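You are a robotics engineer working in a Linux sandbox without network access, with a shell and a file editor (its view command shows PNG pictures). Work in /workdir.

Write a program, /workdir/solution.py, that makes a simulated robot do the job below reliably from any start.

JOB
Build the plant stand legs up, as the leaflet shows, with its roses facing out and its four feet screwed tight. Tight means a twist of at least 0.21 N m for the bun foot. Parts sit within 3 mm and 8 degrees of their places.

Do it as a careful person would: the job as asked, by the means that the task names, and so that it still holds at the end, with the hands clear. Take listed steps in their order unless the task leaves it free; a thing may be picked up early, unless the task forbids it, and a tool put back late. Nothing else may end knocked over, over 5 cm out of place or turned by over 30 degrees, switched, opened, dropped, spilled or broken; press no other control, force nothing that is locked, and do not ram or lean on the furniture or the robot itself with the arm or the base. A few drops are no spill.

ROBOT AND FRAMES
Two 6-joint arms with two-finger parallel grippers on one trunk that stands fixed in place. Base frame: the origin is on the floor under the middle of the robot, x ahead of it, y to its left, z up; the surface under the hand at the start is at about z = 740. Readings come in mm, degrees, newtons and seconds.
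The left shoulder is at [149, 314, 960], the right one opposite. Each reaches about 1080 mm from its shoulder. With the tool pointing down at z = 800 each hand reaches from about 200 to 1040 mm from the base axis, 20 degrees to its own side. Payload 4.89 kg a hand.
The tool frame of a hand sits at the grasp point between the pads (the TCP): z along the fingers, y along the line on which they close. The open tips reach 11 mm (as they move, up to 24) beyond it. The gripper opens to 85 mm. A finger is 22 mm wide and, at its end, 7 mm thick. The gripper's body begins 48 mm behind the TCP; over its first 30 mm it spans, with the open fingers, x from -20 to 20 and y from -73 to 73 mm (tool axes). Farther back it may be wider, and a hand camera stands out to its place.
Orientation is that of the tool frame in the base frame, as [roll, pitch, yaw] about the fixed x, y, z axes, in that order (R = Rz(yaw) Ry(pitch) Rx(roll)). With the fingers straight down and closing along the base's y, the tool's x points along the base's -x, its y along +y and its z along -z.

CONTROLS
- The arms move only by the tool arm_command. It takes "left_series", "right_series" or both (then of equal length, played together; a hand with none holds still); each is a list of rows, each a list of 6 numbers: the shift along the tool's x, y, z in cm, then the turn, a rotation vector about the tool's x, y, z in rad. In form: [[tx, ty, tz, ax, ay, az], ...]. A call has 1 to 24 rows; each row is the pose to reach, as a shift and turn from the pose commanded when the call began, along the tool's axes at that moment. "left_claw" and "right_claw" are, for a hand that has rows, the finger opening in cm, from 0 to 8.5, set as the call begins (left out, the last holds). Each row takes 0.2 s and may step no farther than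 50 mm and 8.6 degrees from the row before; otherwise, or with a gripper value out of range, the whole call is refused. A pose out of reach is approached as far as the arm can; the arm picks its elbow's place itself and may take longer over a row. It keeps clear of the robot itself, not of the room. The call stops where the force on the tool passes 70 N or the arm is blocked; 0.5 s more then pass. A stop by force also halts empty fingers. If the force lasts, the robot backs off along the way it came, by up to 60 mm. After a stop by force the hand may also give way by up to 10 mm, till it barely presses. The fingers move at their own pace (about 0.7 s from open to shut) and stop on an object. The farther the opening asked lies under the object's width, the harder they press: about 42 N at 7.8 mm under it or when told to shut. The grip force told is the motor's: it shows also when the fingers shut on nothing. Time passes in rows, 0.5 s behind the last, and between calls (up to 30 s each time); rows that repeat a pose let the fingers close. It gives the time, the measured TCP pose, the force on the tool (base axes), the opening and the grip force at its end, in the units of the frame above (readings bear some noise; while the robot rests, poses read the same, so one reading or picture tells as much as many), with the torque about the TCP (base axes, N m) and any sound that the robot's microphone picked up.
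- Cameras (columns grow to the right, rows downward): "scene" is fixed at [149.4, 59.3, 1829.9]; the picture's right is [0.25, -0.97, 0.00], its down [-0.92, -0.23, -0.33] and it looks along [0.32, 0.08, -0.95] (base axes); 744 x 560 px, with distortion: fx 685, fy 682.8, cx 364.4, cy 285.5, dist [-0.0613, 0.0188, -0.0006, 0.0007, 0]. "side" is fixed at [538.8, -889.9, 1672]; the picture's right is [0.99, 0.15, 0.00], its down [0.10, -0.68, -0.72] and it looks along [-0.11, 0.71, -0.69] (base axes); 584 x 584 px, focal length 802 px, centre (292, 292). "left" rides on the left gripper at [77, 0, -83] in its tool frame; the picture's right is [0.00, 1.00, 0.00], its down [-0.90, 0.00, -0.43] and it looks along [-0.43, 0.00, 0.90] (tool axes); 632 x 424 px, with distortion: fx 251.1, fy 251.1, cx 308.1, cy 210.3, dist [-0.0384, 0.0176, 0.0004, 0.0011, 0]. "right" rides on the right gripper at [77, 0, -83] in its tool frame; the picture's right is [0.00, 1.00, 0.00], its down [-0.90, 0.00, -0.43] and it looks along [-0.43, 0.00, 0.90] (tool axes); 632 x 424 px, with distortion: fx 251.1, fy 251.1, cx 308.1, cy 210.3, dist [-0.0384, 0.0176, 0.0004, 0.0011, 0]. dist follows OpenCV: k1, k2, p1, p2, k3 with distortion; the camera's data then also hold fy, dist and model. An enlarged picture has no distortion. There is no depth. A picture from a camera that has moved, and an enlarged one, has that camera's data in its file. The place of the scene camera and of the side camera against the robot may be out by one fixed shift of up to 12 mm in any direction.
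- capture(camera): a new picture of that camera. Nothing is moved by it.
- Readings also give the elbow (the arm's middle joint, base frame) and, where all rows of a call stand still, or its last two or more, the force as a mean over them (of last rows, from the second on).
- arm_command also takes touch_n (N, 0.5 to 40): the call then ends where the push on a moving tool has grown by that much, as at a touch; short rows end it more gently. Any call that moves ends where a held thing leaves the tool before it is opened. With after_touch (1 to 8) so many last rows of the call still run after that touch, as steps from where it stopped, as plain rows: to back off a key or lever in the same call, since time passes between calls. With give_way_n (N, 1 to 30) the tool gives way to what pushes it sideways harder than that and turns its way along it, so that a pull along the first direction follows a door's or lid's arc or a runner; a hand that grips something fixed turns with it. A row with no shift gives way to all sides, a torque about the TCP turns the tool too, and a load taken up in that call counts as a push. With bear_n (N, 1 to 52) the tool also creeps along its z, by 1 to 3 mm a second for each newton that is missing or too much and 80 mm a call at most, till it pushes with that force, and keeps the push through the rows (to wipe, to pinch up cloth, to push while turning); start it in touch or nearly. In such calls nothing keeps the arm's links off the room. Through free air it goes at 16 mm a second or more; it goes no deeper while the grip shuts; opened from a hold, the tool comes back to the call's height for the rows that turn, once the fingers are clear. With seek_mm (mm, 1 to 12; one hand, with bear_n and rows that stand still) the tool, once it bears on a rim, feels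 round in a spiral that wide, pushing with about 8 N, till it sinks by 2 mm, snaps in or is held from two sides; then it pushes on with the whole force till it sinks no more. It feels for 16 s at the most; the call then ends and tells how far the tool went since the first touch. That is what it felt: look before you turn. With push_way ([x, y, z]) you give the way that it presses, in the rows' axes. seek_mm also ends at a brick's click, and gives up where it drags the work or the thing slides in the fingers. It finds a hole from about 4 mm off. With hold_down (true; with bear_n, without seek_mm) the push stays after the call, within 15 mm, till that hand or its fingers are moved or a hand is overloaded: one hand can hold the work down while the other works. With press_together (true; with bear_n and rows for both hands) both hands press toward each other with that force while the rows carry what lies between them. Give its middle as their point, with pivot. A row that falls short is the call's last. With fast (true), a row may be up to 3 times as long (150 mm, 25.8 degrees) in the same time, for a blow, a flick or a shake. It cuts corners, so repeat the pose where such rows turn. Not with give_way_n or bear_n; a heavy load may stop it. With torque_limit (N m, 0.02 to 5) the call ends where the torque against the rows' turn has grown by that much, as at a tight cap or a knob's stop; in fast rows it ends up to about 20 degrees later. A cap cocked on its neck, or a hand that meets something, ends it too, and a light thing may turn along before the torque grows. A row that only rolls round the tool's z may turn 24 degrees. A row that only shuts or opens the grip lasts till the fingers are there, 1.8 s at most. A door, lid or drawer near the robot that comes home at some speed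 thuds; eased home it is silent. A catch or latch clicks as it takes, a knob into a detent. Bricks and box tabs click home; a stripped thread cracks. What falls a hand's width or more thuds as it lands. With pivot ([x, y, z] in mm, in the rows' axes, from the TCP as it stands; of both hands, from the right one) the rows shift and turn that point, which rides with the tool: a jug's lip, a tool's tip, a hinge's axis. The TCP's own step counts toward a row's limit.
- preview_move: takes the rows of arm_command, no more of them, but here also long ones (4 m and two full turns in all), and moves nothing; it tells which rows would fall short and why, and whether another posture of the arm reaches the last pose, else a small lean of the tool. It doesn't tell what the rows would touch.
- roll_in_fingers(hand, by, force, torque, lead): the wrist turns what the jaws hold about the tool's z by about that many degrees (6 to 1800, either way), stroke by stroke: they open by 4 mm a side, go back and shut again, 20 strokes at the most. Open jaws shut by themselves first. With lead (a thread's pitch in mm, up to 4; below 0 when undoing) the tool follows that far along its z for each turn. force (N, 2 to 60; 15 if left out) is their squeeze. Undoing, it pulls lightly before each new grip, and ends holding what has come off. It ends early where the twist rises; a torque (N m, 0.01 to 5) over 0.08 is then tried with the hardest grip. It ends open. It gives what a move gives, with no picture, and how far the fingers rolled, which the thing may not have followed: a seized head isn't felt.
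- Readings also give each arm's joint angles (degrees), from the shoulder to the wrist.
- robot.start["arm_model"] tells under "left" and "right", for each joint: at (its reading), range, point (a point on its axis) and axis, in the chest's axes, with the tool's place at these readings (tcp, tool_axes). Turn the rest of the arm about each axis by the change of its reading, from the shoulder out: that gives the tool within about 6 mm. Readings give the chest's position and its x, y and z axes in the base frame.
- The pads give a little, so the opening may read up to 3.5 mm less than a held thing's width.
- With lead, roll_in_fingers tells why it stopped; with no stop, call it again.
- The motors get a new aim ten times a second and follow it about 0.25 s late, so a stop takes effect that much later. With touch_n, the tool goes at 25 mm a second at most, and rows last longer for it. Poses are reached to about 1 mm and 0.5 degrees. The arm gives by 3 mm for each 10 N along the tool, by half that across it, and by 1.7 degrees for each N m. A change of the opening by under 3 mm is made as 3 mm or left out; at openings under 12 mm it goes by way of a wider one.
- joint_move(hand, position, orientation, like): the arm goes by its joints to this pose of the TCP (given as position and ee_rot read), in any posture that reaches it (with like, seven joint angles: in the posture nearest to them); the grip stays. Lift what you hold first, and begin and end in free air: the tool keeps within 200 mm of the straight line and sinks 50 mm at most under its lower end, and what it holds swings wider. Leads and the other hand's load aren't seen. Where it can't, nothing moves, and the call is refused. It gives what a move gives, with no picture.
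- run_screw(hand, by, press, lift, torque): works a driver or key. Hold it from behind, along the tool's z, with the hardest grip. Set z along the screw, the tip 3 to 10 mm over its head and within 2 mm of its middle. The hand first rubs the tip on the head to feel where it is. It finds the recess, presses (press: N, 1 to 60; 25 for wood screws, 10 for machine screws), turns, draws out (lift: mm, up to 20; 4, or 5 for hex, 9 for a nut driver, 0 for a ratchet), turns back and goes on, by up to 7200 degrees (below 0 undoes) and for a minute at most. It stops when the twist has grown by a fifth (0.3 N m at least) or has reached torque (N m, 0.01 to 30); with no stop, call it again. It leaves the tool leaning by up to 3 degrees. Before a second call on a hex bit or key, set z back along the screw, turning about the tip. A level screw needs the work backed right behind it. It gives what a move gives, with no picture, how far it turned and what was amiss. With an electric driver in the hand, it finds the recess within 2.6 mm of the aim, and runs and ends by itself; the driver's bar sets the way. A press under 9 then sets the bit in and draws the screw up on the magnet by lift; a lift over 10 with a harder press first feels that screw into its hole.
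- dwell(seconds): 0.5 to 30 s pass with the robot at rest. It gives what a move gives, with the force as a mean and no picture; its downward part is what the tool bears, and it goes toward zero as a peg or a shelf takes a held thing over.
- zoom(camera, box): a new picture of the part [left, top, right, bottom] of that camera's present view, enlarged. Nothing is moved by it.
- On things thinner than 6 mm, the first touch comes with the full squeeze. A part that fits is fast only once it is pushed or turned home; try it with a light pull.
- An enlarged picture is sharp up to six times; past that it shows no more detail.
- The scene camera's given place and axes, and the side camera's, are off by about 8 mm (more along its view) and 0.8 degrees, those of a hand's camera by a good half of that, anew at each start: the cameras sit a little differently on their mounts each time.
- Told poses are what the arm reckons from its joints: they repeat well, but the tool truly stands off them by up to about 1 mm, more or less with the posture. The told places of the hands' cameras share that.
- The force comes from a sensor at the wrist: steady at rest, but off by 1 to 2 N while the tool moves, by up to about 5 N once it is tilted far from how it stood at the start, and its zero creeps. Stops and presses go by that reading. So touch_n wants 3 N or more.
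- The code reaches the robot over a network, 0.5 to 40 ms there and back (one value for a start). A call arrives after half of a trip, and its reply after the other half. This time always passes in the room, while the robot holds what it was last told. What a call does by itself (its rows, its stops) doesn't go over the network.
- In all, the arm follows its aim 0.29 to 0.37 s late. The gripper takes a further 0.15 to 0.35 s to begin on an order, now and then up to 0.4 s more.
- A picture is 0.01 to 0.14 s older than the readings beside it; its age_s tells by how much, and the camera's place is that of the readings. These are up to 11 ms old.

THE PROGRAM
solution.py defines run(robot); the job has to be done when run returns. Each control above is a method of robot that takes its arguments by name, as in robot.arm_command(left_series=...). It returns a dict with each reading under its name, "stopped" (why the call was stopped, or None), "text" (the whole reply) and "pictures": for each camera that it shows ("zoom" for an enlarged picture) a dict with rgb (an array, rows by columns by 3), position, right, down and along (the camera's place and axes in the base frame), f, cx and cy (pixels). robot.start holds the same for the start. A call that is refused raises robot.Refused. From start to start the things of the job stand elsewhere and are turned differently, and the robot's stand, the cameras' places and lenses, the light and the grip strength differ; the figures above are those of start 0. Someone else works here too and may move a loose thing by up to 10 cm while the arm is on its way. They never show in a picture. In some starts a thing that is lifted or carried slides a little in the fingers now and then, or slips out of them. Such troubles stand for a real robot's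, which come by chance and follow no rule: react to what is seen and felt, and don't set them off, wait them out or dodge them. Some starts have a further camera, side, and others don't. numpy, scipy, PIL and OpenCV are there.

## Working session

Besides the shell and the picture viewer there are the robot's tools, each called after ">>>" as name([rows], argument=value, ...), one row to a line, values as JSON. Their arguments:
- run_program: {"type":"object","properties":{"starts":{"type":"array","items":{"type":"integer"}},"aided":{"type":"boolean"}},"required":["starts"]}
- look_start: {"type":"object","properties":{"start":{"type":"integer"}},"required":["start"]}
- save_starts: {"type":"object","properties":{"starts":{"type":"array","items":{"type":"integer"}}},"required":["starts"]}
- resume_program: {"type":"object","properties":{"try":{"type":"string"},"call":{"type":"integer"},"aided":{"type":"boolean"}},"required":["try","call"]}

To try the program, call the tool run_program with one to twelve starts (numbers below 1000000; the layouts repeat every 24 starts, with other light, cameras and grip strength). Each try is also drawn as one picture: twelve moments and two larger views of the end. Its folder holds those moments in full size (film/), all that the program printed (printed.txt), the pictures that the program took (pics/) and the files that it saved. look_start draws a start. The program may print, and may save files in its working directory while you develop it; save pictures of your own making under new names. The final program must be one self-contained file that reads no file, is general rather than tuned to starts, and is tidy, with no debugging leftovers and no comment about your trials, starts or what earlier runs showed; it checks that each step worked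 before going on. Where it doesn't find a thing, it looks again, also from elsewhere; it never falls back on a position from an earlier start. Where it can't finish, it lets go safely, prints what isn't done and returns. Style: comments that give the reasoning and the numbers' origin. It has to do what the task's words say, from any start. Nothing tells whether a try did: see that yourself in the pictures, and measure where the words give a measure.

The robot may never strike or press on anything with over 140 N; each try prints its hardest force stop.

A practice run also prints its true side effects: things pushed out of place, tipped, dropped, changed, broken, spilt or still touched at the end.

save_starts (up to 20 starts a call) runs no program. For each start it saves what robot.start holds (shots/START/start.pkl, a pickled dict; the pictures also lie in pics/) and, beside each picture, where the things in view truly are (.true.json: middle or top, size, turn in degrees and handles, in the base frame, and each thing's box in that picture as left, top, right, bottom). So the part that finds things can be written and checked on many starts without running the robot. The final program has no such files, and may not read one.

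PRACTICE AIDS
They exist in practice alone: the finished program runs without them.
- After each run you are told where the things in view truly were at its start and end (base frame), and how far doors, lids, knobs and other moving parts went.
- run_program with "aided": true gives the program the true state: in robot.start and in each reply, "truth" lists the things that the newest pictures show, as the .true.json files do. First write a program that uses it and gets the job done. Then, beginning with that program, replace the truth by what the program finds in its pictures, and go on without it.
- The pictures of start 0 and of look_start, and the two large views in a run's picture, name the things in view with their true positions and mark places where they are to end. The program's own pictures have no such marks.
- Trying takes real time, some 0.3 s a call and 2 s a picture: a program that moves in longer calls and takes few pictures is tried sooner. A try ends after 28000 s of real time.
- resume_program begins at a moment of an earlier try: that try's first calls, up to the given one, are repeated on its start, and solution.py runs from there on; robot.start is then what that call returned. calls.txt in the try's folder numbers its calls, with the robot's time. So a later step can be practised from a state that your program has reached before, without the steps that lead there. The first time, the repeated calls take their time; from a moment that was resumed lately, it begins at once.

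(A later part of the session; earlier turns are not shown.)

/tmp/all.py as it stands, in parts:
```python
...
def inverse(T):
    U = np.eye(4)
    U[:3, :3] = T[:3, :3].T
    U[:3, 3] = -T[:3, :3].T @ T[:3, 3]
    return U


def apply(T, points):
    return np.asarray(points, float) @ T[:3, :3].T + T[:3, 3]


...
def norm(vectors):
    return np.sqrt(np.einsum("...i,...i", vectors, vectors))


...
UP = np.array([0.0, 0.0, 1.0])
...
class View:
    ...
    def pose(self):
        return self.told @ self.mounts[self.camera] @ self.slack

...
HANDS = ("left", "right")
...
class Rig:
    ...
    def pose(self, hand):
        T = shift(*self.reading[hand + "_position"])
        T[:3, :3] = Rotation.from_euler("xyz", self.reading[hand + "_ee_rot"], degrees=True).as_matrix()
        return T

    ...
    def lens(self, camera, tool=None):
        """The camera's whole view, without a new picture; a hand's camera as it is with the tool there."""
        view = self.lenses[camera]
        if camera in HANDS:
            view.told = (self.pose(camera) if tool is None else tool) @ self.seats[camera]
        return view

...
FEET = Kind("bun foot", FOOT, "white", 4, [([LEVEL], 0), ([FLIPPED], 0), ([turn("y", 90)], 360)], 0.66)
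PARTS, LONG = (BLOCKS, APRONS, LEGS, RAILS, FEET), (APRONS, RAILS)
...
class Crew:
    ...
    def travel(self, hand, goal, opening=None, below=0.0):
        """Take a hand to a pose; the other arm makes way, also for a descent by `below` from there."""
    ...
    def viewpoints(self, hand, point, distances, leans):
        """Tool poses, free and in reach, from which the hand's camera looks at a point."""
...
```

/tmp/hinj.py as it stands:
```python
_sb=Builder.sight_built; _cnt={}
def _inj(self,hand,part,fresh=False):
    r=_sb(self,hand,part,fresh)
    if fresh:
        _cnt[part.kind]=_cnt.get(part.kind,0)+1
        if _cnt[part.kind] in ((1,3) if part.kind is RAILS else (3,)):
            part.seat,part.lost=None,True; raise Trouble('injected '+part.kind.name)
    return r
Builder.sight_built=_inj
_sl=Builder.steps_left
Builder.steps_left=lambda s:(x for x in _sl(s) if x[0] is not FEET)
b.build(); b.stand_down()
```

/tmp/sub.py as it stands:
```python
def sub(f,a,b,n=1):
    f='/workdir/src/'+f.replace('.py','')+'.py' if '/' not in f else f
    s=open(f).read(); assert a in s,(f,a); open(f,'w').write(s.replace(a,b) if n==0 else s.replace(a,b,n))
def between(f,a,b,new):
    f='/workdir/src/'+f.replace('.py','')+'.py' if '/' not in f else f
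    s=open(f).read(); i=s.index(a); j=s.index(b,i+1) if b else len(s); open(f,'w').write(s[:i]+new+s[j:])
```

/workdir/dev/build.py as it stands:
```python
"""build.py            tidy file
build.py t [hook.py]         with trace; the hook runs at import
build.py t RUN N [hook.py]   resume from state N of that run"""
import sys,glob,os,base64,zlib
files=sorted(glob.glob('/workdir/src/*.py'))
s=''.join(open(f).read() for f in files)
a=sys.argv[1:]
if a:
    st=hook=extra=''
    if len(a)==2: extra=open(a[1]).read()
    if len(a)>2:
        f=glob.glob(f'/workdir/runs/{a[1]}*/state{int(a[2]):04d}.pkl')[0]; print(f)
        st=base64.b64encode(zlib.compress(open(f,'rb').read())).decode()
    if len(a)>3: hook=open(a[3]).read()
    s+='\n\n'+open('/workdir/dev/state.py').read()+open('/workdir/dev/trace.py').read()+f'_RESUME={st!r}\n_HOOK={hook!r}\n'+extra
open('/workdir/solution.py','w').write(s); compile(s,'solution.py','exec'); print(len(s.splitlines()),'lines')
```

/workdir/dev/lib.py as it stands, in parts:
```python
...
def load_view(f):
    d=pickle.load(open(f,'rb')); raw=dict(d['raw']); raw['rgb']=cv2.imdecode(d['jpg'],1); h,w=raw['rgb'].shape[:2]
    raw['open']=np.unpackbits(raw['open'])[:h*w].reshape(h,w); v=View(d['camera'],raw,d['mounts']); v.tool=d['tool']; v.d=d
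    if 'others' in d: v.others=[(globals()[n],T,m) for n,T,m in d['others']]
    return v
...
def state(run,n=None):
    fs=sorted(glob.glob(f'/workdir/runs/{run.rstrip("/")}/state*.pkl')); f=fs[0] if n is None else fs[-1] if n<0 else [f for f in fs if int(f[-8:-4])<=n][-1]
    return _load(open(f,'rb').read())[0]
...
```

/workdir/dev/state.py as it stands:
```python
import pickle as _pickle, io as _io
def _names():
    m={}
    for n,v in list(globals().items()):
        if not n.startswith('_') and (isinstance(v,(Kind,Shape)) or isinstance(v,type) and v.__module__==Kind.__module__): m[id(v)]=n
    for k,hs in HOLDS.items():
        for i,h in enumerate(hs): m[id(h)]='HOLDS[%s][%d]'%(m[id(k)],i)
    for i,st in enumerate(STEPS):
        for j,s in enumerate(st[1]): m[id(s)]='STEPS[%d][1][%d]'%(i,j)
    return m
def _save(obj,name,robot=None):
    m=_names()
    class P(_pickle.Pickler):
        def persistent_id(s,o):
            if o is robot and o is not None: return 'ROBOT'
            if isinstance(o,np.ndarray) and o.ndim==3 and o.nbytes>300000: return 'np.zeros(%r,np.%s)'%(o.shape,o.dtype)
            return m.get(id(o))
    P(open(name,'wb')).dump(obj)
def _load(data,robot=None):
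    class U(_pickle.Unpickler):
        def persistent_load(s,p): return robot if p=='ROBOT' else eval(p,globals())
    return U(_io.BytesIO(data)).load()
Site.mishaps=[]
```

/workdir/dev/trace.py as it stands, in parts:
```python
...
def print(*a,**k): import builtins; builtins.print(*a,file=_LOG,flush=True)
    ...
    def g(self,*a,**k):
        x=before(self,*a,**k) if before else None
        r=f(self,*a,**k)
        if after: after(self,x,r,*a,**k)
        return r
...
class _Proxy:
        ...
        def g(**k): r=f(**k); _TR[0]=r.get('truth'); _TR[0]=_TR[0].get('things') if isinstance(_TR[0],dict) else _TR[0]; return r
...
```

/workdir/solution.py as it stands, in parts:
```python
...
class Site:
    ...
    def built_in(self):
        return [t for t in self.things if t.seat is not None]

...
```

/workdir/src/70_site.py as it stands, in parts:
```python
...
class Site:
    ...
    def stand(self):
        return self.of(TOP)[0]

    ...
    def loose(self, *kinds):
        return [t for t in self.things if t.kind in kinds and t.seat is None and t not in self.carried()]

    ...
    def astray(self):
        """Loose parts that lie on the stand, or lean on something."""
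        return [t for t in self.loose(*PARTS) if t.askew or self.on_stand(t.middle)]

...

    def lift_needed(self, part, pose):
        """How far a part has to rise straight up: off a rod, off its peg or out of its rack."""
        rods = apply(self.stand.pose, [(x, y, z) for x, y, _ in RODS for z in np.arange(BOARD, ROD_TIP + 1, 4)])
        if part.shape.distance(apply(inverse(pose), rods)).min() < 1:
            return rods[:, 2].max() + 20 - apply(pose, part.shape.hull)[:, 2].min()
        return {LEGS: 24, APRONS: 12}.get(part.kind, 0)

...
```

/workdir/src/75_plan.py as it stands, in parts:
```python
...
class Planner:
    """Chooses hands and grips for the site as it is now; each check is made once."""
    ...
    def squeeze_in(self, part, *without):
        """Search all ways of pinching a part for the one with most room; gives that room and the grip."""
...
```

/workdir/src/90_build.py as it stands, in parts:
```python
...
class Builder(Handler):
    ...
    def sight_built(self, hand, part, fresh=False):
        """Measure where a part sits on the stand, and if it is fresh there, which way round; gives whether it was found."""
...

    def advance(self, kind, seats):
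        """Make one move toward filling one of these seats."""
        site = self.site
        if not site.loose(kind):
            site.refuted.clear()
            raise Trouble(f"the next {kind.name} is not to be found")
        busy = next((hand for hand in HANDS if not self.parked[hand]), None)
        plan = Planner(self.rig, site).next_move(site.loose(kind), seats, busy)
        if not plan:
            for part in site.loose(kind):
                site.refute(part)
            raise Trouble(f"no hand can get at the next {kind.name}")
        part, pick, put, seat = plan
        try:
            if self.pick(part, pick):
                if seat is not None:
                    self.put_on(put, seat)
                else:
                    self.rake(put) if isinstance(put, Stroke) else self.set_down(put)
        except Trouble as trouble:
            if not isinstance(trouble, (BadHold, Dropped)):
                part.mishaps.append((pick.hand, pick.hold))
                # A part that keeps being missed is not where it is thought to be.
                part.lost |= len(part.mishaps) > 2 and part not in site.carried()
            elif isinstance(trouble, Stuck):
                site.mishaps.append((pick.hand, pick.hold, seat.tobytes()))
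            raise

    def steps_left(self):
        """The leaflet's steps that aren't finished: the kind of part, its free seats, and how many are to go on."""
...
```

```bash
cd /workdir; cat dev/trace.py dev/state.py | head -120; ls runs/045_start110*/state*.pkl | xargs -n1 basename | tr '\n' ' '
```

```text
import time as _time, traceback as _tb
np.set_printoptions(suppress=True,precision=1,linewidth=200)
_t0=_time.time(); _N=[0]
_LOG=open('log.txt','w')
def print(*a,**k): import builtins; builtins.print(*a,file=_LOG,flush=True)
def _log(*a): print('%4.0f c%d'%(_time.time()-_t0,_N[0]),*a,flush=True)
_call=Rig.call
def _c(self,control,**k):
    _N[0]+=1; r=_call(self,control,**k)
    if r.get('stopped') and 'as much as was asked' not in r['stopped']: _log('STOP',r['stopped'][:200])
    for l in r['text'].split('\n'):
        if 'leant' in l: _log('NOTE',l[:150])
        if 'sound' in l or 'heard' in l: _log('SOUND',l[:150])
    return r
Rig.call=_c
_quiet=[0,0]
_vi=View.__init__
def _v(self,camera,picture,mounts): _vi(self,camera,picture,mounts); self.raw=picture
View.__init__=_v
_look=Rig.look
def _l(self,*a,**k):
    _N[0]+=1; v=_look(self,*a,**k); v.n=_N[0]; return v
Rig.look=_l
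_z=Rig.mosaic
def _zz(self,*a,**k):
    z=Rig._zoom
    def cnt(s,*a): _N[0]+=1; return z(s,*a)
    Rig._zoom=cnt
    try: v=_z(self,*a,**k)
    finally: Rig._zoom=z
    v.n=_N[0]; _keep(v,'mosaic'); return v
Rig.mosaic=_zz
def _keep(v,tag,**k):
    raw={a:b for a,b in v.raw.items() if a!='rgb'}; raw['open']=np.packbits(v.open)
    _pickle.dump(dict(jpg=cv2.imencode('.jpg',v.raw['rgb'],[cv2.IMWRITE_JPEG_QUALITY,97,cv2.IMWRITE_JPEG_SAMPLING_FACTOR,cv2.IMWRITE_JPEG_SAMPLING_FACTOR_444])[1],raw=raw,camera=v.camera,mounts=dict(v.mounts),tool=getattr(v,'tool',None),**k),open('v%04d_%s.pkl'%(getattr(v,'n',0),tag),'wb'))
def _dump(b,*then): _save((b,_N[0],then),'state%04d.pkl'%_N[0],b.rig.robot)
def _wrap(cls,name,before=None,after=None):
    f=getattr(cls,name)
    def g(self,*a,**k):
        x=before(self,*a,**k) if before else None
        r=f(self,*a,**k)
        if after: after(self,x,r,*a,**k)
        return r
    setattr(cls,name,g)
_ti=Trouble.__init__
Trouble.__init__=lambda s,*a:(_ti(s,*a),_log('TROUBLE',*a))[0]
def _tw(T): t=to_twist(T); return np.r_[t[:3],np.degrees(t[3:])]
def _lean(h): return round(np.degrees(np.arctan2(-h.tool[2,0],-h.tool[2,2])))
_wrap(Crew,'calibrate',before=lambda s:_quiet.__setitem__(0,1),after=lambda s,x,r:_quiet.__setitem__(0,0) or _log('calibrated',*[_tw(m) for c,m in s.rig.mounts.items()],'stand',s.site.stand.pose[:3,3],round(heading(s.site.stand.pose[:3,0]),2)))
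_wrap(Crew,'survey',after=lambda s,x,r,*a:_log('survey missing',{k.name:n for k,n in s.site.missing().items() if n},'clutter',len(s.site.clutter),*['%s%s'%(k.name.split()[-1][:3],[int(100*t.support) for t in s.site.loose(k)]) for k in (TOP,SHEET,PEGS,RACKS)+PARTS]))
_wrap(Builder,'advance',before=lambda s,*a:_dump(s))
_wrap(Builder,'recover',before=lambda s,*a:_dump(s,'recover',*a))
_wrap(Builder,'put_on',before=lambda s,*a:_dump(s,'put_on',*a))
_wrap(Builder,'pick',before=lambda s,p,g:_log('PICK',p.kind.name,p.middle.round(),g.hand,'lean',_lean(g.hold),'z %.0f'%(g.hold.tool@[0,0,tip_reach(g.hold.width),1])[2],'cost %.1f'%g.cost))
_wrap(Builder,'aiming_pose',after=lambda s,x,r,h,seat,hover:_log('   aim',(r-hover)[:3,3]@hover[:3,:3],'open %.1f'%s.rig.opening(h)))
def _ask(s,tops,centre):
    for t in tops: _keep(t.view,'search')
    _pickle.dump(dict(views=[t.view.n for t in tops],centre=centre,truth=_TR[0],bench=s.bench,wanted=[k.name for k in s.wanted()],things=[(t.kind.name,t.pose) for t in s.things]),open('ask%04d.pkl'%_N[0],'wb'))
    _quiet[1]=1; return list(s.things)
def _ask2(s,x,r,tops,centre):
    _quiet[1]=0
    _log('NOTE askew at',centre.round(),len(tops),[(t.kind.name,round(t.support,2),t.middle.round(),round(np.degrees(np.arccos(t.pose[2,2]))),*([(_true(t)['centre']-t.middle).round(),_true(t)['tilt']] if _true(t) else [])) for t in s.things if t not in x])
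_wrap(Site,'take_in_askew',before=_ask,after=_ask2)
_wrap(Builder,'set_down',before=lambda s,g:_log('set down at',g.pose[:3,3].round()))
_wrap(Builder,'rake',before=lambda s,g:_log('NOTE rake',g.part.kind.name,g.part.middle.round(),np.round(g.style)))
_wrap(Builder,'way_down',after=lambda s,x,r,g:len(r)>1 and _log('NOTE arc of',len(r)))
_wrap(Builder,'feel_top',after=lambda s,x,r,*a:_log('   proud %.1f'%r))
_wrap(Rig,'bear_down',before=lambda s,h,*a,**k:s.pose(h)[2,3],after=lambda s,x,r,h,f,*a,**k:_log('NOTE bear',f,k,'sank %.1f'%(x-s.pose(h)[2,3]),s.force(h)))
_TQ=[]
_wrap(Rig,'torque',after=lambda s,x,r,h:_TQ.append(r@s.pose(h)[:3,:3]))
def _so(s,x,r,h,pose,mouth,feel):
    l=s.site.loads[h]; _log('   mouth',r,'%.1f'%((s.rig.pose(h)@l.seated)[2,3]-pose[2,3]-mouth),s.rig.force(h),100*(_TQ[1]-_TQ[0]) if len(_TQ)==2 else ''); _TQ.clear()
_wrap(Builder,'start_on',after=_so)
_wrap(Builder,'lower',after=lambda s,x,r,h,pose,e:_log('   down',e,'%.1f'%((s.rig.pose(h)@s.site.loads[h].seated)[2,3]-pose[2,3]-e),s.rig.force(h)))
_TR=[None]
def _true(p):
    c=[t for t in _TR[0] or () if p.kind.name.split()[-1] in t['name']]
    return min([t for t in c if norm(t['centre']-p.middle)<70],key=lambda t:norm(t['centre']-p.middle),default=None)
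def _sh(s,x,r,h,closely=False):
    l=s.site.loads[h]; p=l.part; tool=s.rig.pose(h); t=_true(p); tl=lambda T:round(np.degrees(np.arccos(min(abs(T[2,2]),1))),1)
    mid=lambda T:apply(T,p.shape.middle*[1,1,1])
    _log('   sight',r,'C'*closely,'slip %.1f %.1f'%l.slip(),*(['| true-taken',apply(inverse(tool),t['centre'])-mid(l.taken),'true-est',apply(inverse(tool),t['centre'])-mid(l.seated),'tilt true',t['tilt'],'est',tl(tool@l.seated),'taken',tl(tool@l.taken)] if t else []))
_wrap(Builder,'sight_held',after=_sh)
class _Proxy:
    def __init__(s,r): s.r=r
    def __getattr__(s,n):
        f=getattr(s.r,n)
        if n not in ('zoom','capture'): return f
        def g(**k): r=f(**k); _TR[0]=r.get('truth'); _TR[0]=_TR[0].get('things') if isinstance(_TR[0],dict) else _TR[0]; return r
        return g
_fit=fit
def _name(shape): return next((n for n,v in globals().items() if v is shape),'?')
def fit(views,shape,T,*a,**k):
    r=_fit(views,shape,T,*a,**k)
    if views[0].camera!='scene':
        name=_name(shape); F=shift(*apply(T,shape.middle))
        if not _quiet[0] and _quiet[-1]==0: _log('   fit',name,'%.2f'%r[1],_tw(inverse(F)@r[0]@inverse(T)@F))
        for v in views*(_quiet[-1]==0): _keep(v,name,T0=T,T=r[0],args=a[:2],others=[(_name(o[0]),o[1],o[2]) for o in (a[2] if len(a)>2 else k.get('others',()))],frame=a[3] if len(a)>3 else k.get('frame'))
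    return r
_fh=find_held
def find_held(view,shape,T,others,*a):
    _quiet[1]=1
    try: r=_fh(view,shape,T,others,*a)
    finally: _quiet[1]=0
    pads=view.tool@PADS; _log('   held %.2f'%r[0],_tw(inverse(pads)@r[1]@inverse(T)@pads)[[0,1,2,4]])
    _keep(view,_name(shape)+'.h',truth=_TR[0],T0=T,T=r[1],others=[(_name(o[0]),o[1],o[2]) for o in others])
    return r
_run=run
def run(robot):
    robot=_Proxy(robot)
    try:
        if _RESUME:
            import base64,zlib
            b,_N[0],then=_load(zlib.decompress(base64.b64decode(_RESUME)),robot)
            if _HOOK: globals().update(b=b,then=then); exec(_HOOK,globals())
            else:
                if then: getattr(b,then[0])(*then[1:])
                b.build(); b.stand_down()
        else: _run(robot)
    except Exception: print(_tb.format_exc()[-1500:])
state0062.pkl state0070.pkl state0082.pkl state0090.pkl state0106.pkl state0114.pkl state0135.pkl state0153.pkl state0161.pkl state0183.pkl state0202.pkl state0221.pkl state0229.pkl state0250.pkl state0259.pkl state0295.pkl state0303.pkl state0339.pkl state0347.pkl state0384.pkl state0403.pkl state0408.pkl state0419.pkl state0424.pkl state0435.pkl state0440.pkl state0460.pkl state0463.pkl state0467.pkl state0478.pkl state0483.pkl state0494.pkl state0499.pkl state0519.pkl state0522.pkl state0526.pkl state0537.pkl state0542.pkl state0553.pkl state0558.pkl state0578.pkl state0581.pkl state0585.pkl state0596.pkl state0601.pkl 
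```

```bash
cd /workdir; grep -n "NOTE\|TROUBLE\|survey\|PICK" runs/045_start110*/log.txt | cut -c1-200 | head -50; sed -n '/^def rose_sign/,/^def find_top/p' src/65_survey.py; grep -n "def lens" -A8 src/50_rig.py
```

```text
1: 107 c62 PICK corner block [561. 464. 761.] left lean -20 z 9 cost 0.6
3: 121 c70 TROUBLE the fingers shut to 14 mm on the corner block
5: 139 c82 survey missing {} clutter 5 top[84] lea[61] boa[72] rac[47] blo[87, 91, 95] apr[77, 79, 79, 80] leg[83, 79, 87, 79] rai[77, 74] foo[92, 91, 94, 87]
6: 142 c82 PICK corner block [569. 259. 761.] left lean -20 z 9 cost 0.8
21: 199 c106 PICK corner block [577. 383. 761.] left lean -20 z 9 cost 0.9
36: 251 c135 PICK corner block [721. 675. 761.] left lean -20 z 9 cost 1.3
44: 294 c153 PICK corner block [628. 501. 761.] left lean -20 z 9 cost 0.9
59: 361 c183 TROUBLE injected corner block
88: 404 c202 NOTE askew at [763. 333. 741.] 5 [('corner block', 0.89, array([836., 261., 777.]), 179)]
89: 404 c202 survey missing {} clutter 4 top[84] lea[61] boa[72] rac[47] blo[89] apr[77, 79, 79, 80] leg[83, 79, 87, 79] rai[77, 74] foo[92, 91, 94, 87]
90: 405 c202 PICK corner block [836. 261. 777.] left lean 40 z 14 cost 6.3
98: 475 c221 PICK corner block [628. 501. 761.] left lean -20 z 9 cost 0.8
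113: 552 c250 PICK apron [741. 136. 767.] left lean 0 z 13 cost 4.2
130: 628 c295 PICK apron [811. 134. 767.] left lean 0 z 13 cost 4.3
147: 713 c339 PICK apron [601. 141. 767.] left lean 0 z 25 cost 0.4
164: 803 c384 TROUBLE injected apron
179: 847 c403 NOTE askew at [845. 336. 741.] 5 [('apron', 0.87, array([838., 332., 776.]), 1)]
180: 847 c403 survey missing {} clutter 4 top[84] lea[61] boa[72] rac[47] blo[] apr[79, 87] leg[83, 79, 87, 79] rai[77, 74] foo[92, 91, 94, 87]
181: 946 c403 PICK apron [838. 332. 776.] left lean 0 z 10 cost 0.0
183: 986 c408 TROUBLE the left hand stopped: stopped in row 21 (left hand): the force on the tool changed by as much as was asked; the commanded pose now lies on the row's line, as far along as the to
185:1005 c419 survey missing {} clutter 4 top[84] lea[61] boa[72] rac[47] blo[] apr[79, 87] leg[83, 79, 87, 79] rai[77, 74] foo[92, 91, 94, 87]
186:1107 c419 PICK apron [838. 332. 776.] left lean -4 z 10 cost 0.0
188:1141 c424 TROUBLE the left hand stopped: stopped in row 8 (left hand): the force on the tool changed by as much as was asked; the commanded pose now lies on the row's line, as far along as the too
190:1159 c435 survey missing {} clutter 4 top[84] lea[61] boa[72] rac[47] blo[] apr[79, 87] leg[83, 79, 87, 79] rai[77, 74] foo[92, 91, 94, 87]
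191:1239 c435 PICK apron [838. 332. 776.] left lean -5 z 10 cost 0.0
193:1275 c440 TROUBLE the left hand stopped: stopped in row 8 (left hand): the force on the tool changed by as much as was asked; the commanded pose now lies on the row's line, as far along as the too
219:1325 c460 NOTE askew at [845. 336. 741.] 5 [('apron', 0.73, array([834., 332., 777.]), 0)]
220:1325 c460 survey missing {} clutter 4 top[84] lea[61] boa[72] rac[47] blo[] apr[79, 73] leg[83, 79, 87, 79] rai[77, 74] foo[92, 91, 94, 87]
221:1421 c460 PICK apron [834. 332. 777.] left lean -3 z 10 cost 0.0
224:1538 c463 PICK apron [838. 332. 777.] left lean -3 z 10 cost 0.0
226:1570 c467 TROUBLE the left hand stopped: stopped in row 9 (left hand): the force on the tool changed by as much as was asked; the commanded pose now lies on the row's line, as far along as the too
228:1588 c478 survey missing {} clutter 4 top[84] lea[61] boa[72] rac[47] blo[] apr[79, 73] leg[83, 79, 87, 79] rai[77, 74] foo[92, 91, 94, 87]
229:1683 c478 PICK apron [838. 332. 777.] left lean -3 z 10 cost 0.0
231:1717 c483 TROUBLE the left hand stopped: stopped in row 8 (left hand): the force on the tool changed by as much as was asked; the commanded pose now lies on the row's line, as far along as the too
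233:1735 c494 survey missing {} clutter 4 top[84] lea[61] boa[72] rac[47] blo[] apr[79, 73] leg[83, 79, 87, 79] rai[77, 74] foo[92, 91, 94, 87]
234:1835 c494 PICK apron [838. 332. 777.] left lean -3 z 10 cost 0.0
236:1861 c499 TROUBLE the left hand stopped: stopped in row 8 (left hand): the force on the tool changed by as much as was asked; the commanded pose now lies on the row's line, as far along as the too
271:1910 c519 NOTE askew at [845. 336. 741.] 5 [('apron', 0.75, array([833., 332., 777.]), 1)]
272:1910 c519 survey missing {} clutter 4 top[84] lea[61] boa[72] rac[47] blo[] apr[79, 74] leg[83, 79, 87, 79] rai[77, 74] foo[92, 91, 94, 87]
273:2011 c519 PICK apron [833. 332. 777.] left lean -4 z 10 cost 0.0
276:2145 c522 PICK apron [838. 332. 777.] left lean -3 z 10 cost 0.0
278:2171 c526 TROUBLE the left hand stopped: stopped in row 8 (left hand): the force on the tool changed by as much as was asked; the commanded pose now lies on the row's line, as far along as the too
280:2190 c537 survey missing {} clutter 4 top[84] lea[61] boa[72] rac[47] blo[] apr[79, 74] leg[83, 79, 87, 79] rai[77, 74] foo[92, 91, 94, 87]
281:2287 c537 PICK apron [838. 332. 777.] left lean -3 z 10 cost 0.0
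283:2315 c542 TROUBLE the left hand stopped: stopped in row 8 (left hand): the force on the tool changed by as much as was asked; the commanded pose now lies on the row's line, as far along as the too
285:2333 c553 survey missing {} clutter 4 top[84] lea[61] boa[72] rac[47] blo[] apr[79, 74] leg[83, 79, 87, 79] rai[77, 74] foo[92, 91, 94, 87]
286:2428 c553 PICK apron [838. 332. 777.] left lean -3 z 10 cost 0.0
288:2456 c558 TROUBLE the left hand stopped: stopped in row 8 (left hand): the force on the tool changed by as much as was asked; the commanded pose now lies on the row's line, as far along as the too
313:2505 c578 NOTE askew at [845. 336. 741.] 5 [('apron', 0.75, array([834., 332., 777.]), 1)]
314:2505 c578 survey missing {} clutter 4 top[84] lea[61] boa[72] rac[47] blo[] apr[79, 74] leg[83, 79, 87, 79] rai[77, 74] foo[92, 91, 94, 87]
def rose_sign(view, T, others):
    """Above 0 where the rose's place shows pink, below 0 where it is in plain sight and doesn't."""
    points = apply(T, np.array(list(itertools.product(range(-6, 7, 2), (-7, -8, -9), range(14, 26, 2)))))
    seen = view.clear(points) & in_sight(view.eye, points, [(APRON_BODY, T, 0.0), *others])
    if seen.sum() < 12:
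        return 0.0
    # The rose is 0.25 less green than the white paint round it.
    paint = np.median(tones(view.colours(apply(T, grid(np.arange(-48, 49, 4.0), np.array([-3.0, 3.0]), APRON_HEIGHT))))[..., 2])
    pink = paint - np.percentile(tones(view.colours(points[None, seen]))[0, :, 2], 15)
    return (pink - 0.08) * seen.mean()


def shows_notch(view, T, others):
    """Whether a rail's upper face has steps across it near its middle; None where that is hidden."""
    x = np.arange(-45, 45.1, 0.5)
    points = apply(T, grid(x, np.arange(-4, 5.0), RAIL_HEIGHT))
    middle = (np.abs(x) > 6) & (np.abs(x) < 15)
    seen = view.clear(points[:, 4]) & in_sight(view.eye, points[:, 4], others)
    if not seen[middle].all():
        return None
    shade = tones(view.colours(points))[..., 0].mean(1)
    # A notch's edges are sharp and give 0.5 or more; those of a shadow are soft and give next to nothing.
    slope = np.roll(shade, 2) - np.roll(shade, -2)
    steps = np.abs(slope - (np.roll(slope, 6) + np.roll(slope, -6)) / 2)
    return steps[middle].max() > 0.15 + 2 * np.median(steps[seen])


def find_top(view, bench):
124:    def lens(self, camera, tool=None):
125-        """The camera's whole view, without a new picture; a hand's camera as it is with the tool there."""
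126-        view = self.lenses[camera]
127-        if camera in HANDS:
128-            view.told = (self.pose(camera) if tool is None else tool) @ self.seats[camera]
129-        return view
130-
131-    def look(self, camera, points=None):
132-        """A new picture: the whole view, or enlarged so that it just holds these points."""
```

```bash
cd /workdir; cat > /tmp/e2.py <<'EOF'
import sys; sys.path.insert(0,'/tmp')
from sub import *
sub('90_build.py','''    def advance(self, kind, seats):
        """Make one move toward filling one of these seats."""
        site = self.site
        if not site.loose(kind):
''','''    def reconsider(self, part, seat):
        """Look from straight above at a part that was found on a free seat, and count it as built in if it sits well."""
        found, part.askew = part.pose, False
        options = [(hand, T) for hand in HANDS for T in self.viewpoints(hand, part.middle, (260, 330), (-25, -12, 0, 18))]
        if options:
            hand, tool = min(options, key=lambda option: norm((self.rig.lens(*option).eye - part.middle)[:2]))
            self.travel(hand, tool, 85)
            part.seat, part.pose = seat, self.site.stand.pose @ seat
            if not self.sight_built(hand, part, fresh=True):
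                part.seat, part.pose = None, found

    def advance(self, kind, seats):
        """Make one move toward filling one of these seats."""
        site = self.site
        for part, seat in itertools.product(site.loose(kind), seats):
            # A foot that was doubted may not be tight, so it is always screwed on anew.
            if part.askew and kind is not FEET and site.is_at(part, seat):
                return self.reconsider(part, seat)
        if not site.loose(kind):
''')
sub('70_site.py','''    def lift_needed(self, part, pose):
''','''    def is_at(self, part, seat):
        """Whether a part fills a seat, whichever way round; views from several sides tell that to a millimetre."""
        core, T = part.shape.middle * UP, inverse(self.stand.pose @ seat) @ part.pose
        return norm(apply(T, core) - core) < 2 and abs(T[0, 0] if part.kind in LONG else T[2, 2]) > 0.995

    def lift_needed(self, part, pose):
''')
EOF
python3 /tmp/e2.py; cat > /tmp/t1.py <<'EOF'
import sys; sys.path.insert(0,'/workdir/dev'); sys.path.insert(0,'/tmp')
from lib import *
for n in (202,403,460,519):
    b=state('045_start110/',n); site,rig=b.site,b.rig
    p=site.astray()[0]; kind,seats,_=next(b.steps_left())
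    core=kind.shape.middle*UP
    print(n,p.kind.name,p.askew,[site.is_at(p,s) for s in seats],min(norm(apply(inverse(site.stand.pose@s)@p.pose,core)-core) for s in seats))
    options = [(hand, T) for hand in HANDS for T in b.viewpoints(hand, p.middle, (260, 330), (-25, -12, 0, 18))]
    print(len(options),min(norm((rig.lens(*o).eye-p.middle)[:2]) for o in options))
b=state('045_start110/',403); site,rig=b.site,b.rig; p=site.astray()[0]
t=time.time(); gap,g=Planner(rig,site).squeeze_in(p); print(gap,g.hand,g.tool,time.time()-t)
EOF
OMP_NUM_THREADS=1 python3 /tmp/t1.py
```

```text
202 corner block True [np.True_] 0.6176928198598881
67 5.962731636934684
403 apron True [np.True_, np.False_] 0.7020371165197552
57 5.962731636934684
460 apron True [np.True_, np.False_] 1.06838437944826
58 5.962731636934684
519 apron True [np.True_, np.False_] 0.9359190551862839
58 5.962731636934684
-5.131355737698215 left [[ -0.     1.     0.   835.56]
 [  0.64   0.    -0.77 385.07]
 [ -0.77   0.    -0.64 787.59]
 [  0.     0.     0.     1.  ]] 39.8846390247345
```

```bash
cd /workdir; python3 dev/build.py t 045_start110 403 /tmp/hinj.py
```

```text
/workdir/runs/045_start110/state0403.pkl
3040 lines
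```

>>> resume_program(try="045_start110", call=403)

```text
start 110: the program ran to its end; ended at 2725 s after 983 calls; force stops 0; side effects: none; picture: runs/046_start110/film.png
truly, at the start (base frame, mm): stand top middle [764.0, 333.0, 828.0], turned -90.0 degrees; corner block middle [642.0, 478.0, 760.0], turned 35.0 degrees; rose apron middle [603.0, 141.0, 766.0], turned -92.0 degrees; turned leg middle [569.0, 621.0, 787.0], turned 79.0 degrees; corner block middle [561.0, 464.0, 760.0], turned -159.0 degrees; rose apron middle [673.0, 139.0, 766.0], turned -92.0 degrees; turned leg middle [591.0, 341.0, 787.0], turned -55.0 degrees; corner block middle [569.0, 259.0, 760.0], turned 133.0 degrees; rose apron middle [743.0, 137.0, 766.0], turned -92.0 degrees; turned leg middle [951.0, 696.0, 787.0], turned -53.0 degrees; corner block middle [720.0, 675.0, 760.0], turned 162.0 degrees; rose apron middle [813.0, 135.0, 766.0], turned -92.0 degrees; turned leg middle [875.0, 684.0, 787.0], turned -96.0 degrees; cross rail middle [747.0, 29.0, 746.0], turned -1.0 degrees; cross rail middle [646.0, -27.0, 746.0], turned 5.0 degrees; bun foot middle [627.0, 668.0, 753.0], turned 127.0 degrees
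truly, at the end (base frame, mm): stand top middle [758.0, 312.0, 828.0], turned -97.0 degrees; corner block middle [677.0, 249.0, 776.0], turned -8.0 degrees; rose apron middle [603.0, 141.0, 766.0], turned -92.0 degrees; turned leg middle [820.0, 233.0, 843.0], turned 36.0 degrees; corner block middle [837.0, 376.0, 776.0], turned 177.0 degrees; rose apron middle [685.0, 320.0, 776.0], turned -98.0 degrees; turned leg middle [838.0, 376.0, 843.0], turned -55.0 degrees; corner block middle [696.0, 394.0, 776.0], turned -95.0 degrees; rose apron middle [831.0, 302.0, 776.0], turned 83.0 degrees; turned leg middle [695.0, 394.0, 843.0], turned -113.0 degrees; corner block middle [820.0, 231.0, 776.0], turned 82.0 degrees; rose apron middle [813.0, 135.0, 766.0], turned -92.0 degrees; turned leg middle [677.0, 251.0, 843.0], turned -163.0 degrees; cross rail middle [747.0, 29.0, 746.0], turned -1.0 degrees; cross rail middle [646.0, -27.0, 746.0], turned 5.0 degrees; bun foot middle [627.0, 668.0, 753.0], turned 127.0 degrees
```

```bash
cd /workdir; grep -n "NOTE\|TROUBLE\|survey\|PICK\|Trace\|Error" runs/046_start110*/log.txt | cut -c1-180 | head -70; head -30 runs/046_start110/log.txt | cut -c1-200; sed -n '400,410p' runs/046_start110/calls.txt | cut -c1-160; sed -n '400,410p' runs/045_start110/calls.txt | cut -c1-160
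```

```text
1: 536 c404 TROUBLE the left arm stopped on its way: fell short
3: 550 c414 survey missing {} clutter 5 top[84] lea[61] boa[72] rac[47] blo[] apr[79, 87] leg[83, 79, 87, 79] rai[77, 74] foo[92, 91, 94, 87]
4: 683 c414 PICK apron [671. 139. 767.] left lean 0 z 25 cost 0.5
21: 934 c458 TROUBLE no hand can get at the next apron
23: 975 c468 survey missing {} clutter 5 top[84] lea[61] boa[72] rac[47] blo[] apr[82] leg[83, 79, 87, 79] rai[77, 74] foo[92, 91, 94, 87]
24: 976 c468 PICK apron [741. 136. 767.] left lean 0 z 13 cost 4.2
41:1061 c515 PICK leg [570. 621. 789.] left lean 0 z 57 cost 0.1
56:1128 c544 PICK leg [591. 341. 789.] left lean 0 z 57 cost 0.1
73:1204 c573 PICK leg [876. 684. 789.] left lean 32 z 62 cost 1.1
88:1290 c602 TROUBLE injected leg
126:1323 c620 NOTE askew at [764. 333. 741.] 5 []
136:1336 c623 survey missing {} clutter 5 top[84] lea[61] boa[72] rac[47] blo[] apr[] leg[79, 53] rai[77, 74] foo[92, 91, 94, 87]
137:1379 c623 PICK leg [952. 695. 789.] left lean 32 z 62 cost 1.8
165:1560 c670 TROUBLE the leg sticks above its seat
171:1585 c680 PICK leg [926. -55. 788.] left lean 32 z 62 cost 1.0
186:1686 c710 TROUBLE no hand can get at the next leg
196:1737 c724 NOTE askew at [ 994. -207.  741.] 3 []
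244:1767 c733 NOTE askew at [ 685. -231.  741.] 5 []
267:1796 c742 NOTE askew at [ 597. -236.  741.] 5 []
307:1825 c751 NOTE askew at [ 901. -212.  741.] 5 []
354:1867 c762 NOTE askew at [611. 110. 741.] 5 []
421:1897 c771 NOTE askew at [841. 118. 741.] 5 []
468:1926 c782 NOTE askew at [602. 178. 741.] 5 []
527:1961 c799 NOTE askew at [1000.  116.  741.] 5 []
584:1980 c807 survey missing {} clutter 4 top[84] lea[61] boa[72] rac[47] blo[] apr[] leg[53] rai[77, 74] foo[92, 91, 94, 87]
585:1981 c807 PICK leg [819. 129. 761.] left lean 60 z 32 cost 5.0
587:1988 c809 TROUBLE the leg is no longer where it was
659:2030 c829 NOTE askew at [827. 130. 741.] 5 []
669:2046 c832 survey missing {} clutter 5 top[84] lea[61] boa[72] rac[47] blo[] apr[] leg[58] rai[77, 74] foo[92, 91, 94, 87]
670:2158 c832 TROUBLE no hand can get at the next leg
680:2205 c846 NOTE askew at [ 994. -207.  741.] 3 []
726:2233 c855 NOTE askew at [ 685. -231.  741.] 5 []
751:2265 c864 NOTE askew at [ 597. -236.  741.] 5 []
816:2304 c875 NOTE askew at [827. 130. 741.] 5 []
849:2346 c885 NOTE askew at [ 901. -196.  741.] 5 []
897:2397 c896 NOTE askew at [611. 110. 741.] 5 []
934:2429 c905 NOTE askew at [602. 178. 741.] 4 []
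935:2430 c905 survey missing {} clutter 5 top[84] lea[61] boa[72] rac[47] blo[] apr[] leg[48] rai[77, 74] foo[92, 91, 94, 87]
936:2434 c905 PICK leg [849. 175. 761.] left lean 90 z 65 cost 1.4
938:2448 c908 TROUBLE the leg is no longer where it was
1011:2506 c928 NOTE askew at [827. 130. 741.] 5 []
1025:2523 c931 survey missing {} clutter 4 top[84] lea[61] boa[72] rac[47] blo[] apr[] leg[51] rai[77, 74] foo[92, 91, 94, 87]
1026:2525 c931 PICK leg [809. 119. 761.] left lean 60 z 32 cost 5.0
1028:2545 c933 TROUBLE the leg is no longer where it was
1096:2600 c953 NOTE askew at [827. 130. 741.] 5 []
1129:2627 c960 NOTE askew at [614. 136. 741.] 4 []
1130:2627 c960 survey missing {} clutter 5 top[84] lea[61] boa[72] rac[47] blo[] apr[] leg[53] rai[77, 74] foo[92, 91, 94, 87]
1131:2729 c960 TROUBLE no hand can get at the next leg
1141:2772 c974 NOTE askew at [ 994. -207.  741.] 3 []
1187:2804 c983 NOTE askew at [ 685. -231.  741.] 5 []
1210:2834 c992 NOTE askew at [ 597. -236.  741.] 5 []
1238:2867 c1001 NOTE askew at [ 903. -242.  741.] 5 []
1286:2916 c1012 NOTE askew at [611. 110. 741.] 5 []
1348:2964 c1021 NOTE askew at [841. 122. 741.] 5 []
1396:3013 c1032 NOTE askew at [602. 177. 741.] 5 []
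1454:3056 c1043 NOTE askew at [727. 344. 741.] 5 []
1562:3128 c1065 survey missing {'leg': 1} clutter 5 top[84] lea[61] boa[72] rac[47] blo[] apr[] leg[] rai[77, 74] foo[92, 91, 94, 87]
1563:3128 c1065 TROUBLE the next leg is not to be found
1573:3158 c1080 NOTE askew at [ 994. -207.  741.] 3 []
1619:3187 c1089 NOTE askew at [ 685. -231.  741.] 5 []
1642:3223 c1098 NOTE askew at [ 597. -236.  741.] 5 []
1669:3255 c1107 NOTE askew at [ 903. -242.  741.] 5 []
1719:3304 c1118 NOTE askew at [611. 110. 741.] 5 []
1781:3344 c1127 NOTE askew at [841. 120. 741.] 5 []
1829:3385 c1138 NOTE askew at [602. 177. 741.] 5 []
1858:3409 c1145 NOTE askew at [727. 343. 741.] 3 []
1859:3409 c1145 survey missing {} clutter 4 top[84] lea[61] boa[72] rac[47] blo[] apr[] leg[50] rai[77, 74] foo[92, 91, 94, 87]
1860:3411 c1145 PICK leg [821. 138. 761.] left lean 60 z 32 cost 5.0
1862:3417 c1147 TROUBLE the leg is no longer where it was
1935:3466 c1167 NOTE askew at [827. 130. 741.] 5 []
 536 c404 TROUBLE the left arm stopped on its way: fell short
the left arm stopped on its way: fell short
 550 c414 survey missing {} clutter 5 top[84] lea[61] boa[72] rac[47] blo[] apr[79, 87] leg[83, 79, 87, 79] rai[77, 74] foo[92, 91, 94, 87]
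 683 c414 PICK apron [671. 139. 767.] left lean 0 z 25 cost 0.5
 714 c416    fit APRON 0.93 [ 0.9 -0.4 -0.  -0.  -0.  -0. ]
 723 c422    held 0.91 [-0.4  1.   0.7 -0.6]
 723 c422    sight True  slip 1.3 0.7
 723 c422    aim [ 0. 58.  0.] open 12.0
 728 c424    held 0.91 [-0.   0.2  0.3 -0. ]
 728 c424    fit APRON 0.89 [-0.  0. -0.  0. -0. -0.]
 729 c426    fit APRON 0.86 [ 0.3 -0.  -0.   0.1  0.3  0. ]
 729 c426    sight True C slip 1.5 0.8
 730 c427    fit STAND 0.79 [-0.1 -0.3  0.  -0.  -0.   0.1]
 731 c428    fit BLOCK 0.94 [ 0.6  0.9  0.1  0.  -0.  -0.2]
 731 c429    fit BLOCK 1.00 [ 0.4 -0.1  0.1  0.  -0.  -0.1]
 762 c445    mouth True -8.4 [-0.6 -0.2  0.2] [ 0.4 -2.1 -1.3]
 767 c447    down 7.0 -0.0 [-0.8 -0.2  0.1]
 781 c455    proud -0.8
 784 c457    fit STAND 0.74 [ 0.   0.3 -0.   0.  -0.  -0.1]
 785 c458    fit APRON 1.00 [-0.1 -0.1 -0.  -0.  -0.  -0.5]
 934 c458 TROUBLE no hand can get at the next apron
no hand can get at the next apron
 975 c468 survey missing {} clutter 5 top[84] lea[61] boa[72] rac[47] blo[] apr[82] leg[83, 79, 87, 79] rai[77, 74] foo[92, 91, 94, 87]
 976 c468 PICK apron [741. 136. 767.] left lean 0 z 13 cost 4.2
 985 c471    fit APRON 0.87 [ 0.7 -0.6 -0.   0.   0.  -0.1]
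 998 c477    held 0.84 [-0.1 -0.7  0.1 -0.1]
 998 c477    sight True  slip 0.7 0.2
 998 c477    aim [-25.  -58.   -0.1] open 15.6
1014 c480    held 0.91 [ 1.7  1.3 -0.  -0. ]
1014 c480    fit APRON 0.90 [ 0.  -0.1  0.1 -0.1  0.   0. ]
400 595.7 s arm_command
401 595.7 s zoom
402 597.3 s arm_command
403 597.3 s zoom
404 602.4 s arm_command
405 606.7 s arm_command
406 607.2 s zoom
407 607.2 s zoom
408 607.3 s zoom
409 607.3 s zoom
410 607.3 s zoom
400 601.8 s arm_command
401 601.8 s zoom
402 605.0 s arm_command
403 605.0 s zoom
404 639.8 s arm_command
405 643.4 s arm_command
406 643.4 s zoom
407 644.3 s arm_command
408 649.0 s arm_command
409 652.1 s arm_command
410 657.5 s arm_command
```

View /workdir/runs/046_start110/film.png

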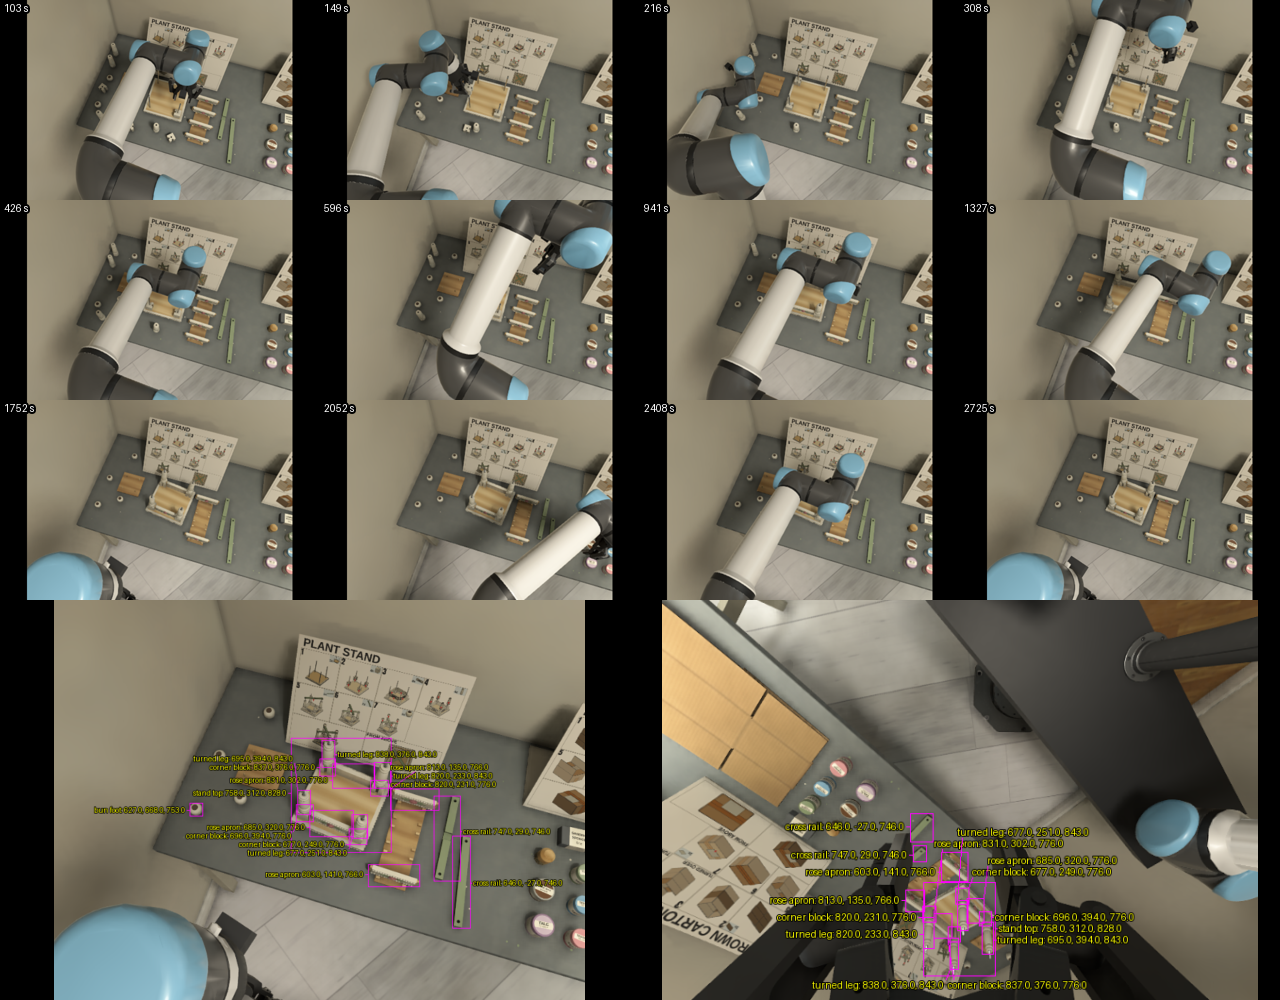

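```bash
cd /workdir; cat > /tmp/e3.py <<'EOF'
import sys; sys.path.insert(0,'/tmp')
from sub import *
sub('90_build.py','''            part.seat, part.pose = seat, self.site.stand.pose @ seat
''','''            part.seat, part.place, part.pose = seat, seat, self.site.stand.pose @ seat
''')
EOF
python3 /tmp/e3.py; sed -n '60,140p' dev/lib.py | grep -n "^def " ; ls runs/045_start110/ | grep -E "^v0(38[0-9]|39[0-9]|40[0-3]|18[0-3]|19[0-9]|20[0-2])" | tr '\n' ' '; sed -n '60,140p' dev/lib.py | grep -A12 "def load\|def kept\|def view" | head -40
```

```text
3:def mosaics():
8:def truth(s):
13:def rig_for(s,reading=None):
17:def load_mosaic(s):
21:def load_view(f):
26:def load_site(f):
32:def show(files,cols=3,scale=1,path='/workdir/pics/m.png'):
41:def state(run,n=None):
44:def full(run,n):
47:def nm(shape): return next((n for n,v in globals().items() if v is shape),'?')
v0182_STAND.pkl v0183_BLOCK.pkl v0194_mosaic.pkl v0194_search.pkl v0196_APRON.pkl v0196_FOOT.pkl v0196_PEG_BOARD.pkl v0196_search.pkl v0198_APRON.pkl v0198_FOOT.pkl v0198_PEG_BOARD.pkl v0198_search.pkl v0200_APRON.pkl v0200_FOOT.pkl v0200_LEG.pkl v0200_PEG_BOARD.pkl v0200_search.pkl v0202_APRON.pkl v0202_BLOCK.pkl v0202_LEG.pkl v0202_search.pkl v0383_STAND.pkl v0384_APRON.pkl v0394_mosaic.pkl v0394_search.pkl v0397_APRON.pkl v0397_FOOT.pkl v0397_PEG_BOARD.pkl v0397_search.pkl v0399_APRON.pkl v0399_FOOT.pkl v0399_PEG_BOARD.pkl v0399_search.pkl v0401_FOOT.pkl v0401_LEG.pkl v0401_PEG_BOARD.pkl v0401_search.pkl v0403_APRON.pkl v0403_RACK.pkl v0403_search.pkl def load_mosaic(s):
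    d=pickle.load(open(mosaics()[s],'rb')); rig=rig_for(s,d['reading']); m=d['mosaic']
    if 'open' not in m: m['open']=cv2.erode((m['rgb'].max(-1)>0).astype(np.uint8),np.ones((9,9),np.uint8))
    return rig,rig._view('scene',d['scene']),rig._view('scene',m)
def load_view(f):
    d=pickle.load(open(f,'rb')); raw=dict(d['raw']); raw['rgb']=cv2.imdecode(d['jpg'],1); h,w=raw['rgb'].shape[:2]
    raw['open']=np.unpackbits(raw['open'])[:h*w].reshape(h,w); v=View(d['camera'],raw,d['mounts']); v.tool=d['tool']; v.d=d
    if 'others' in d: v.others=[(globals()[n],T,m) for n,T,m in d['others']]
    return v
def load_site(f):
    d=pickle.load(open(f,'rb')); s=int(f.split('start')[1].split('/')[0].split('_')[0]); rig=rig_for(s,d['reading']); rig.mounts.update(d['mounts'])
    site=Site(d["bench"],rig.loads); site.doubt=0; site.seen=d['seen']; site.clutter=[(Shape(hidden=b),T,m) for b,T,m in d['clutter']]
    K={k.name:k for k in (TOP,PEGS,RACKS,SHEET)+PARTS}
    for n,T,seat,sup in d['things']: t=Thing(K[n],T,sup); t.seat=seat; site.things.append(t)
    return rig,site
def show(files,cols=3,scale=1,path='/workdir/pics/m.png'):
    """fit files; those of one picture are drawn together"""
    by={}
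    for f in files: by.setdefault(f.rsplit('_',1)[0],[]).append(f)
    ims=[]
    for k,fs in by.items():
        vs=[load_view(f) for f in fs]; ims.append(overlay(vs[0],[(globals()[f.rsplit('_',1)[1][:-4].split('.')[0]],v.d['T']) for f,v in zip(fs,vs) if 'T' in v.d],scale))
```

```bash
cd /workdir; cat > /tmp/t2.py <<'EOF'
import sys; sys.path.insert(0,'/workdir/dev'); sys.path.insert(0,'/tmp')
from lib import *
for n,vs in ((403,('0397','0399','0401','0403')),(202,('0196','0198','0200','0202'))):
  for vn in vs:
    b=state('045_start110/',n); site,rig=b.site,b.rig
    v=load_view(f'/workdir/runs/045_start110/v{vn}_search.pkl')
    b.travel=lambda *a,**k:None; b.look=lambda *a,**k:v
    p=site.astray()[0]; kind,seats,_=next(b.steps_left())
    try: b.advance(kind,seats); r='ok'
    except Trouble as t: r=t
    print(n,vn,r,p.kind.name,p.seat is not None,p.askew,p.lost,len(site.built_in()),(v.eye-p.middle).round())
EOF
OMP_NUM_THREADS=1 timeout 100 python3 /tmp/t2.py; python3 dev/build.py; cp solution.py bak/solution_047.py; cp -r src bak/src_047; python3 -m pyflakes solution.py 2>&1 | head; uptime
```

```text
403 0397 ok apron True False False 7 [ 96. 161. 368.]
403 0399 ok apron True False False 7 [-135.    1.  286.]
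403 0401 ok apron True False False 7 [-135. -246.  294.]
403 0403 ok apron True False False 7 [  80. -119.  287.]
202 0196 ok corner block True False False 4 [ -4. 196. 286.]
202 0198 ok corner block True False False 4 [-216.   70.  286.]
202 0200 ok corner block True False False 4 [-216. -178.  293.]
202 0202 ok corner block True False False 4 [ 18. -83. 366.]
2892 lines
python3.13: No module named pyflakes
 00:46:32 up 21:02,  0 users,  load average: 0.04, 0.18, 0.27
```

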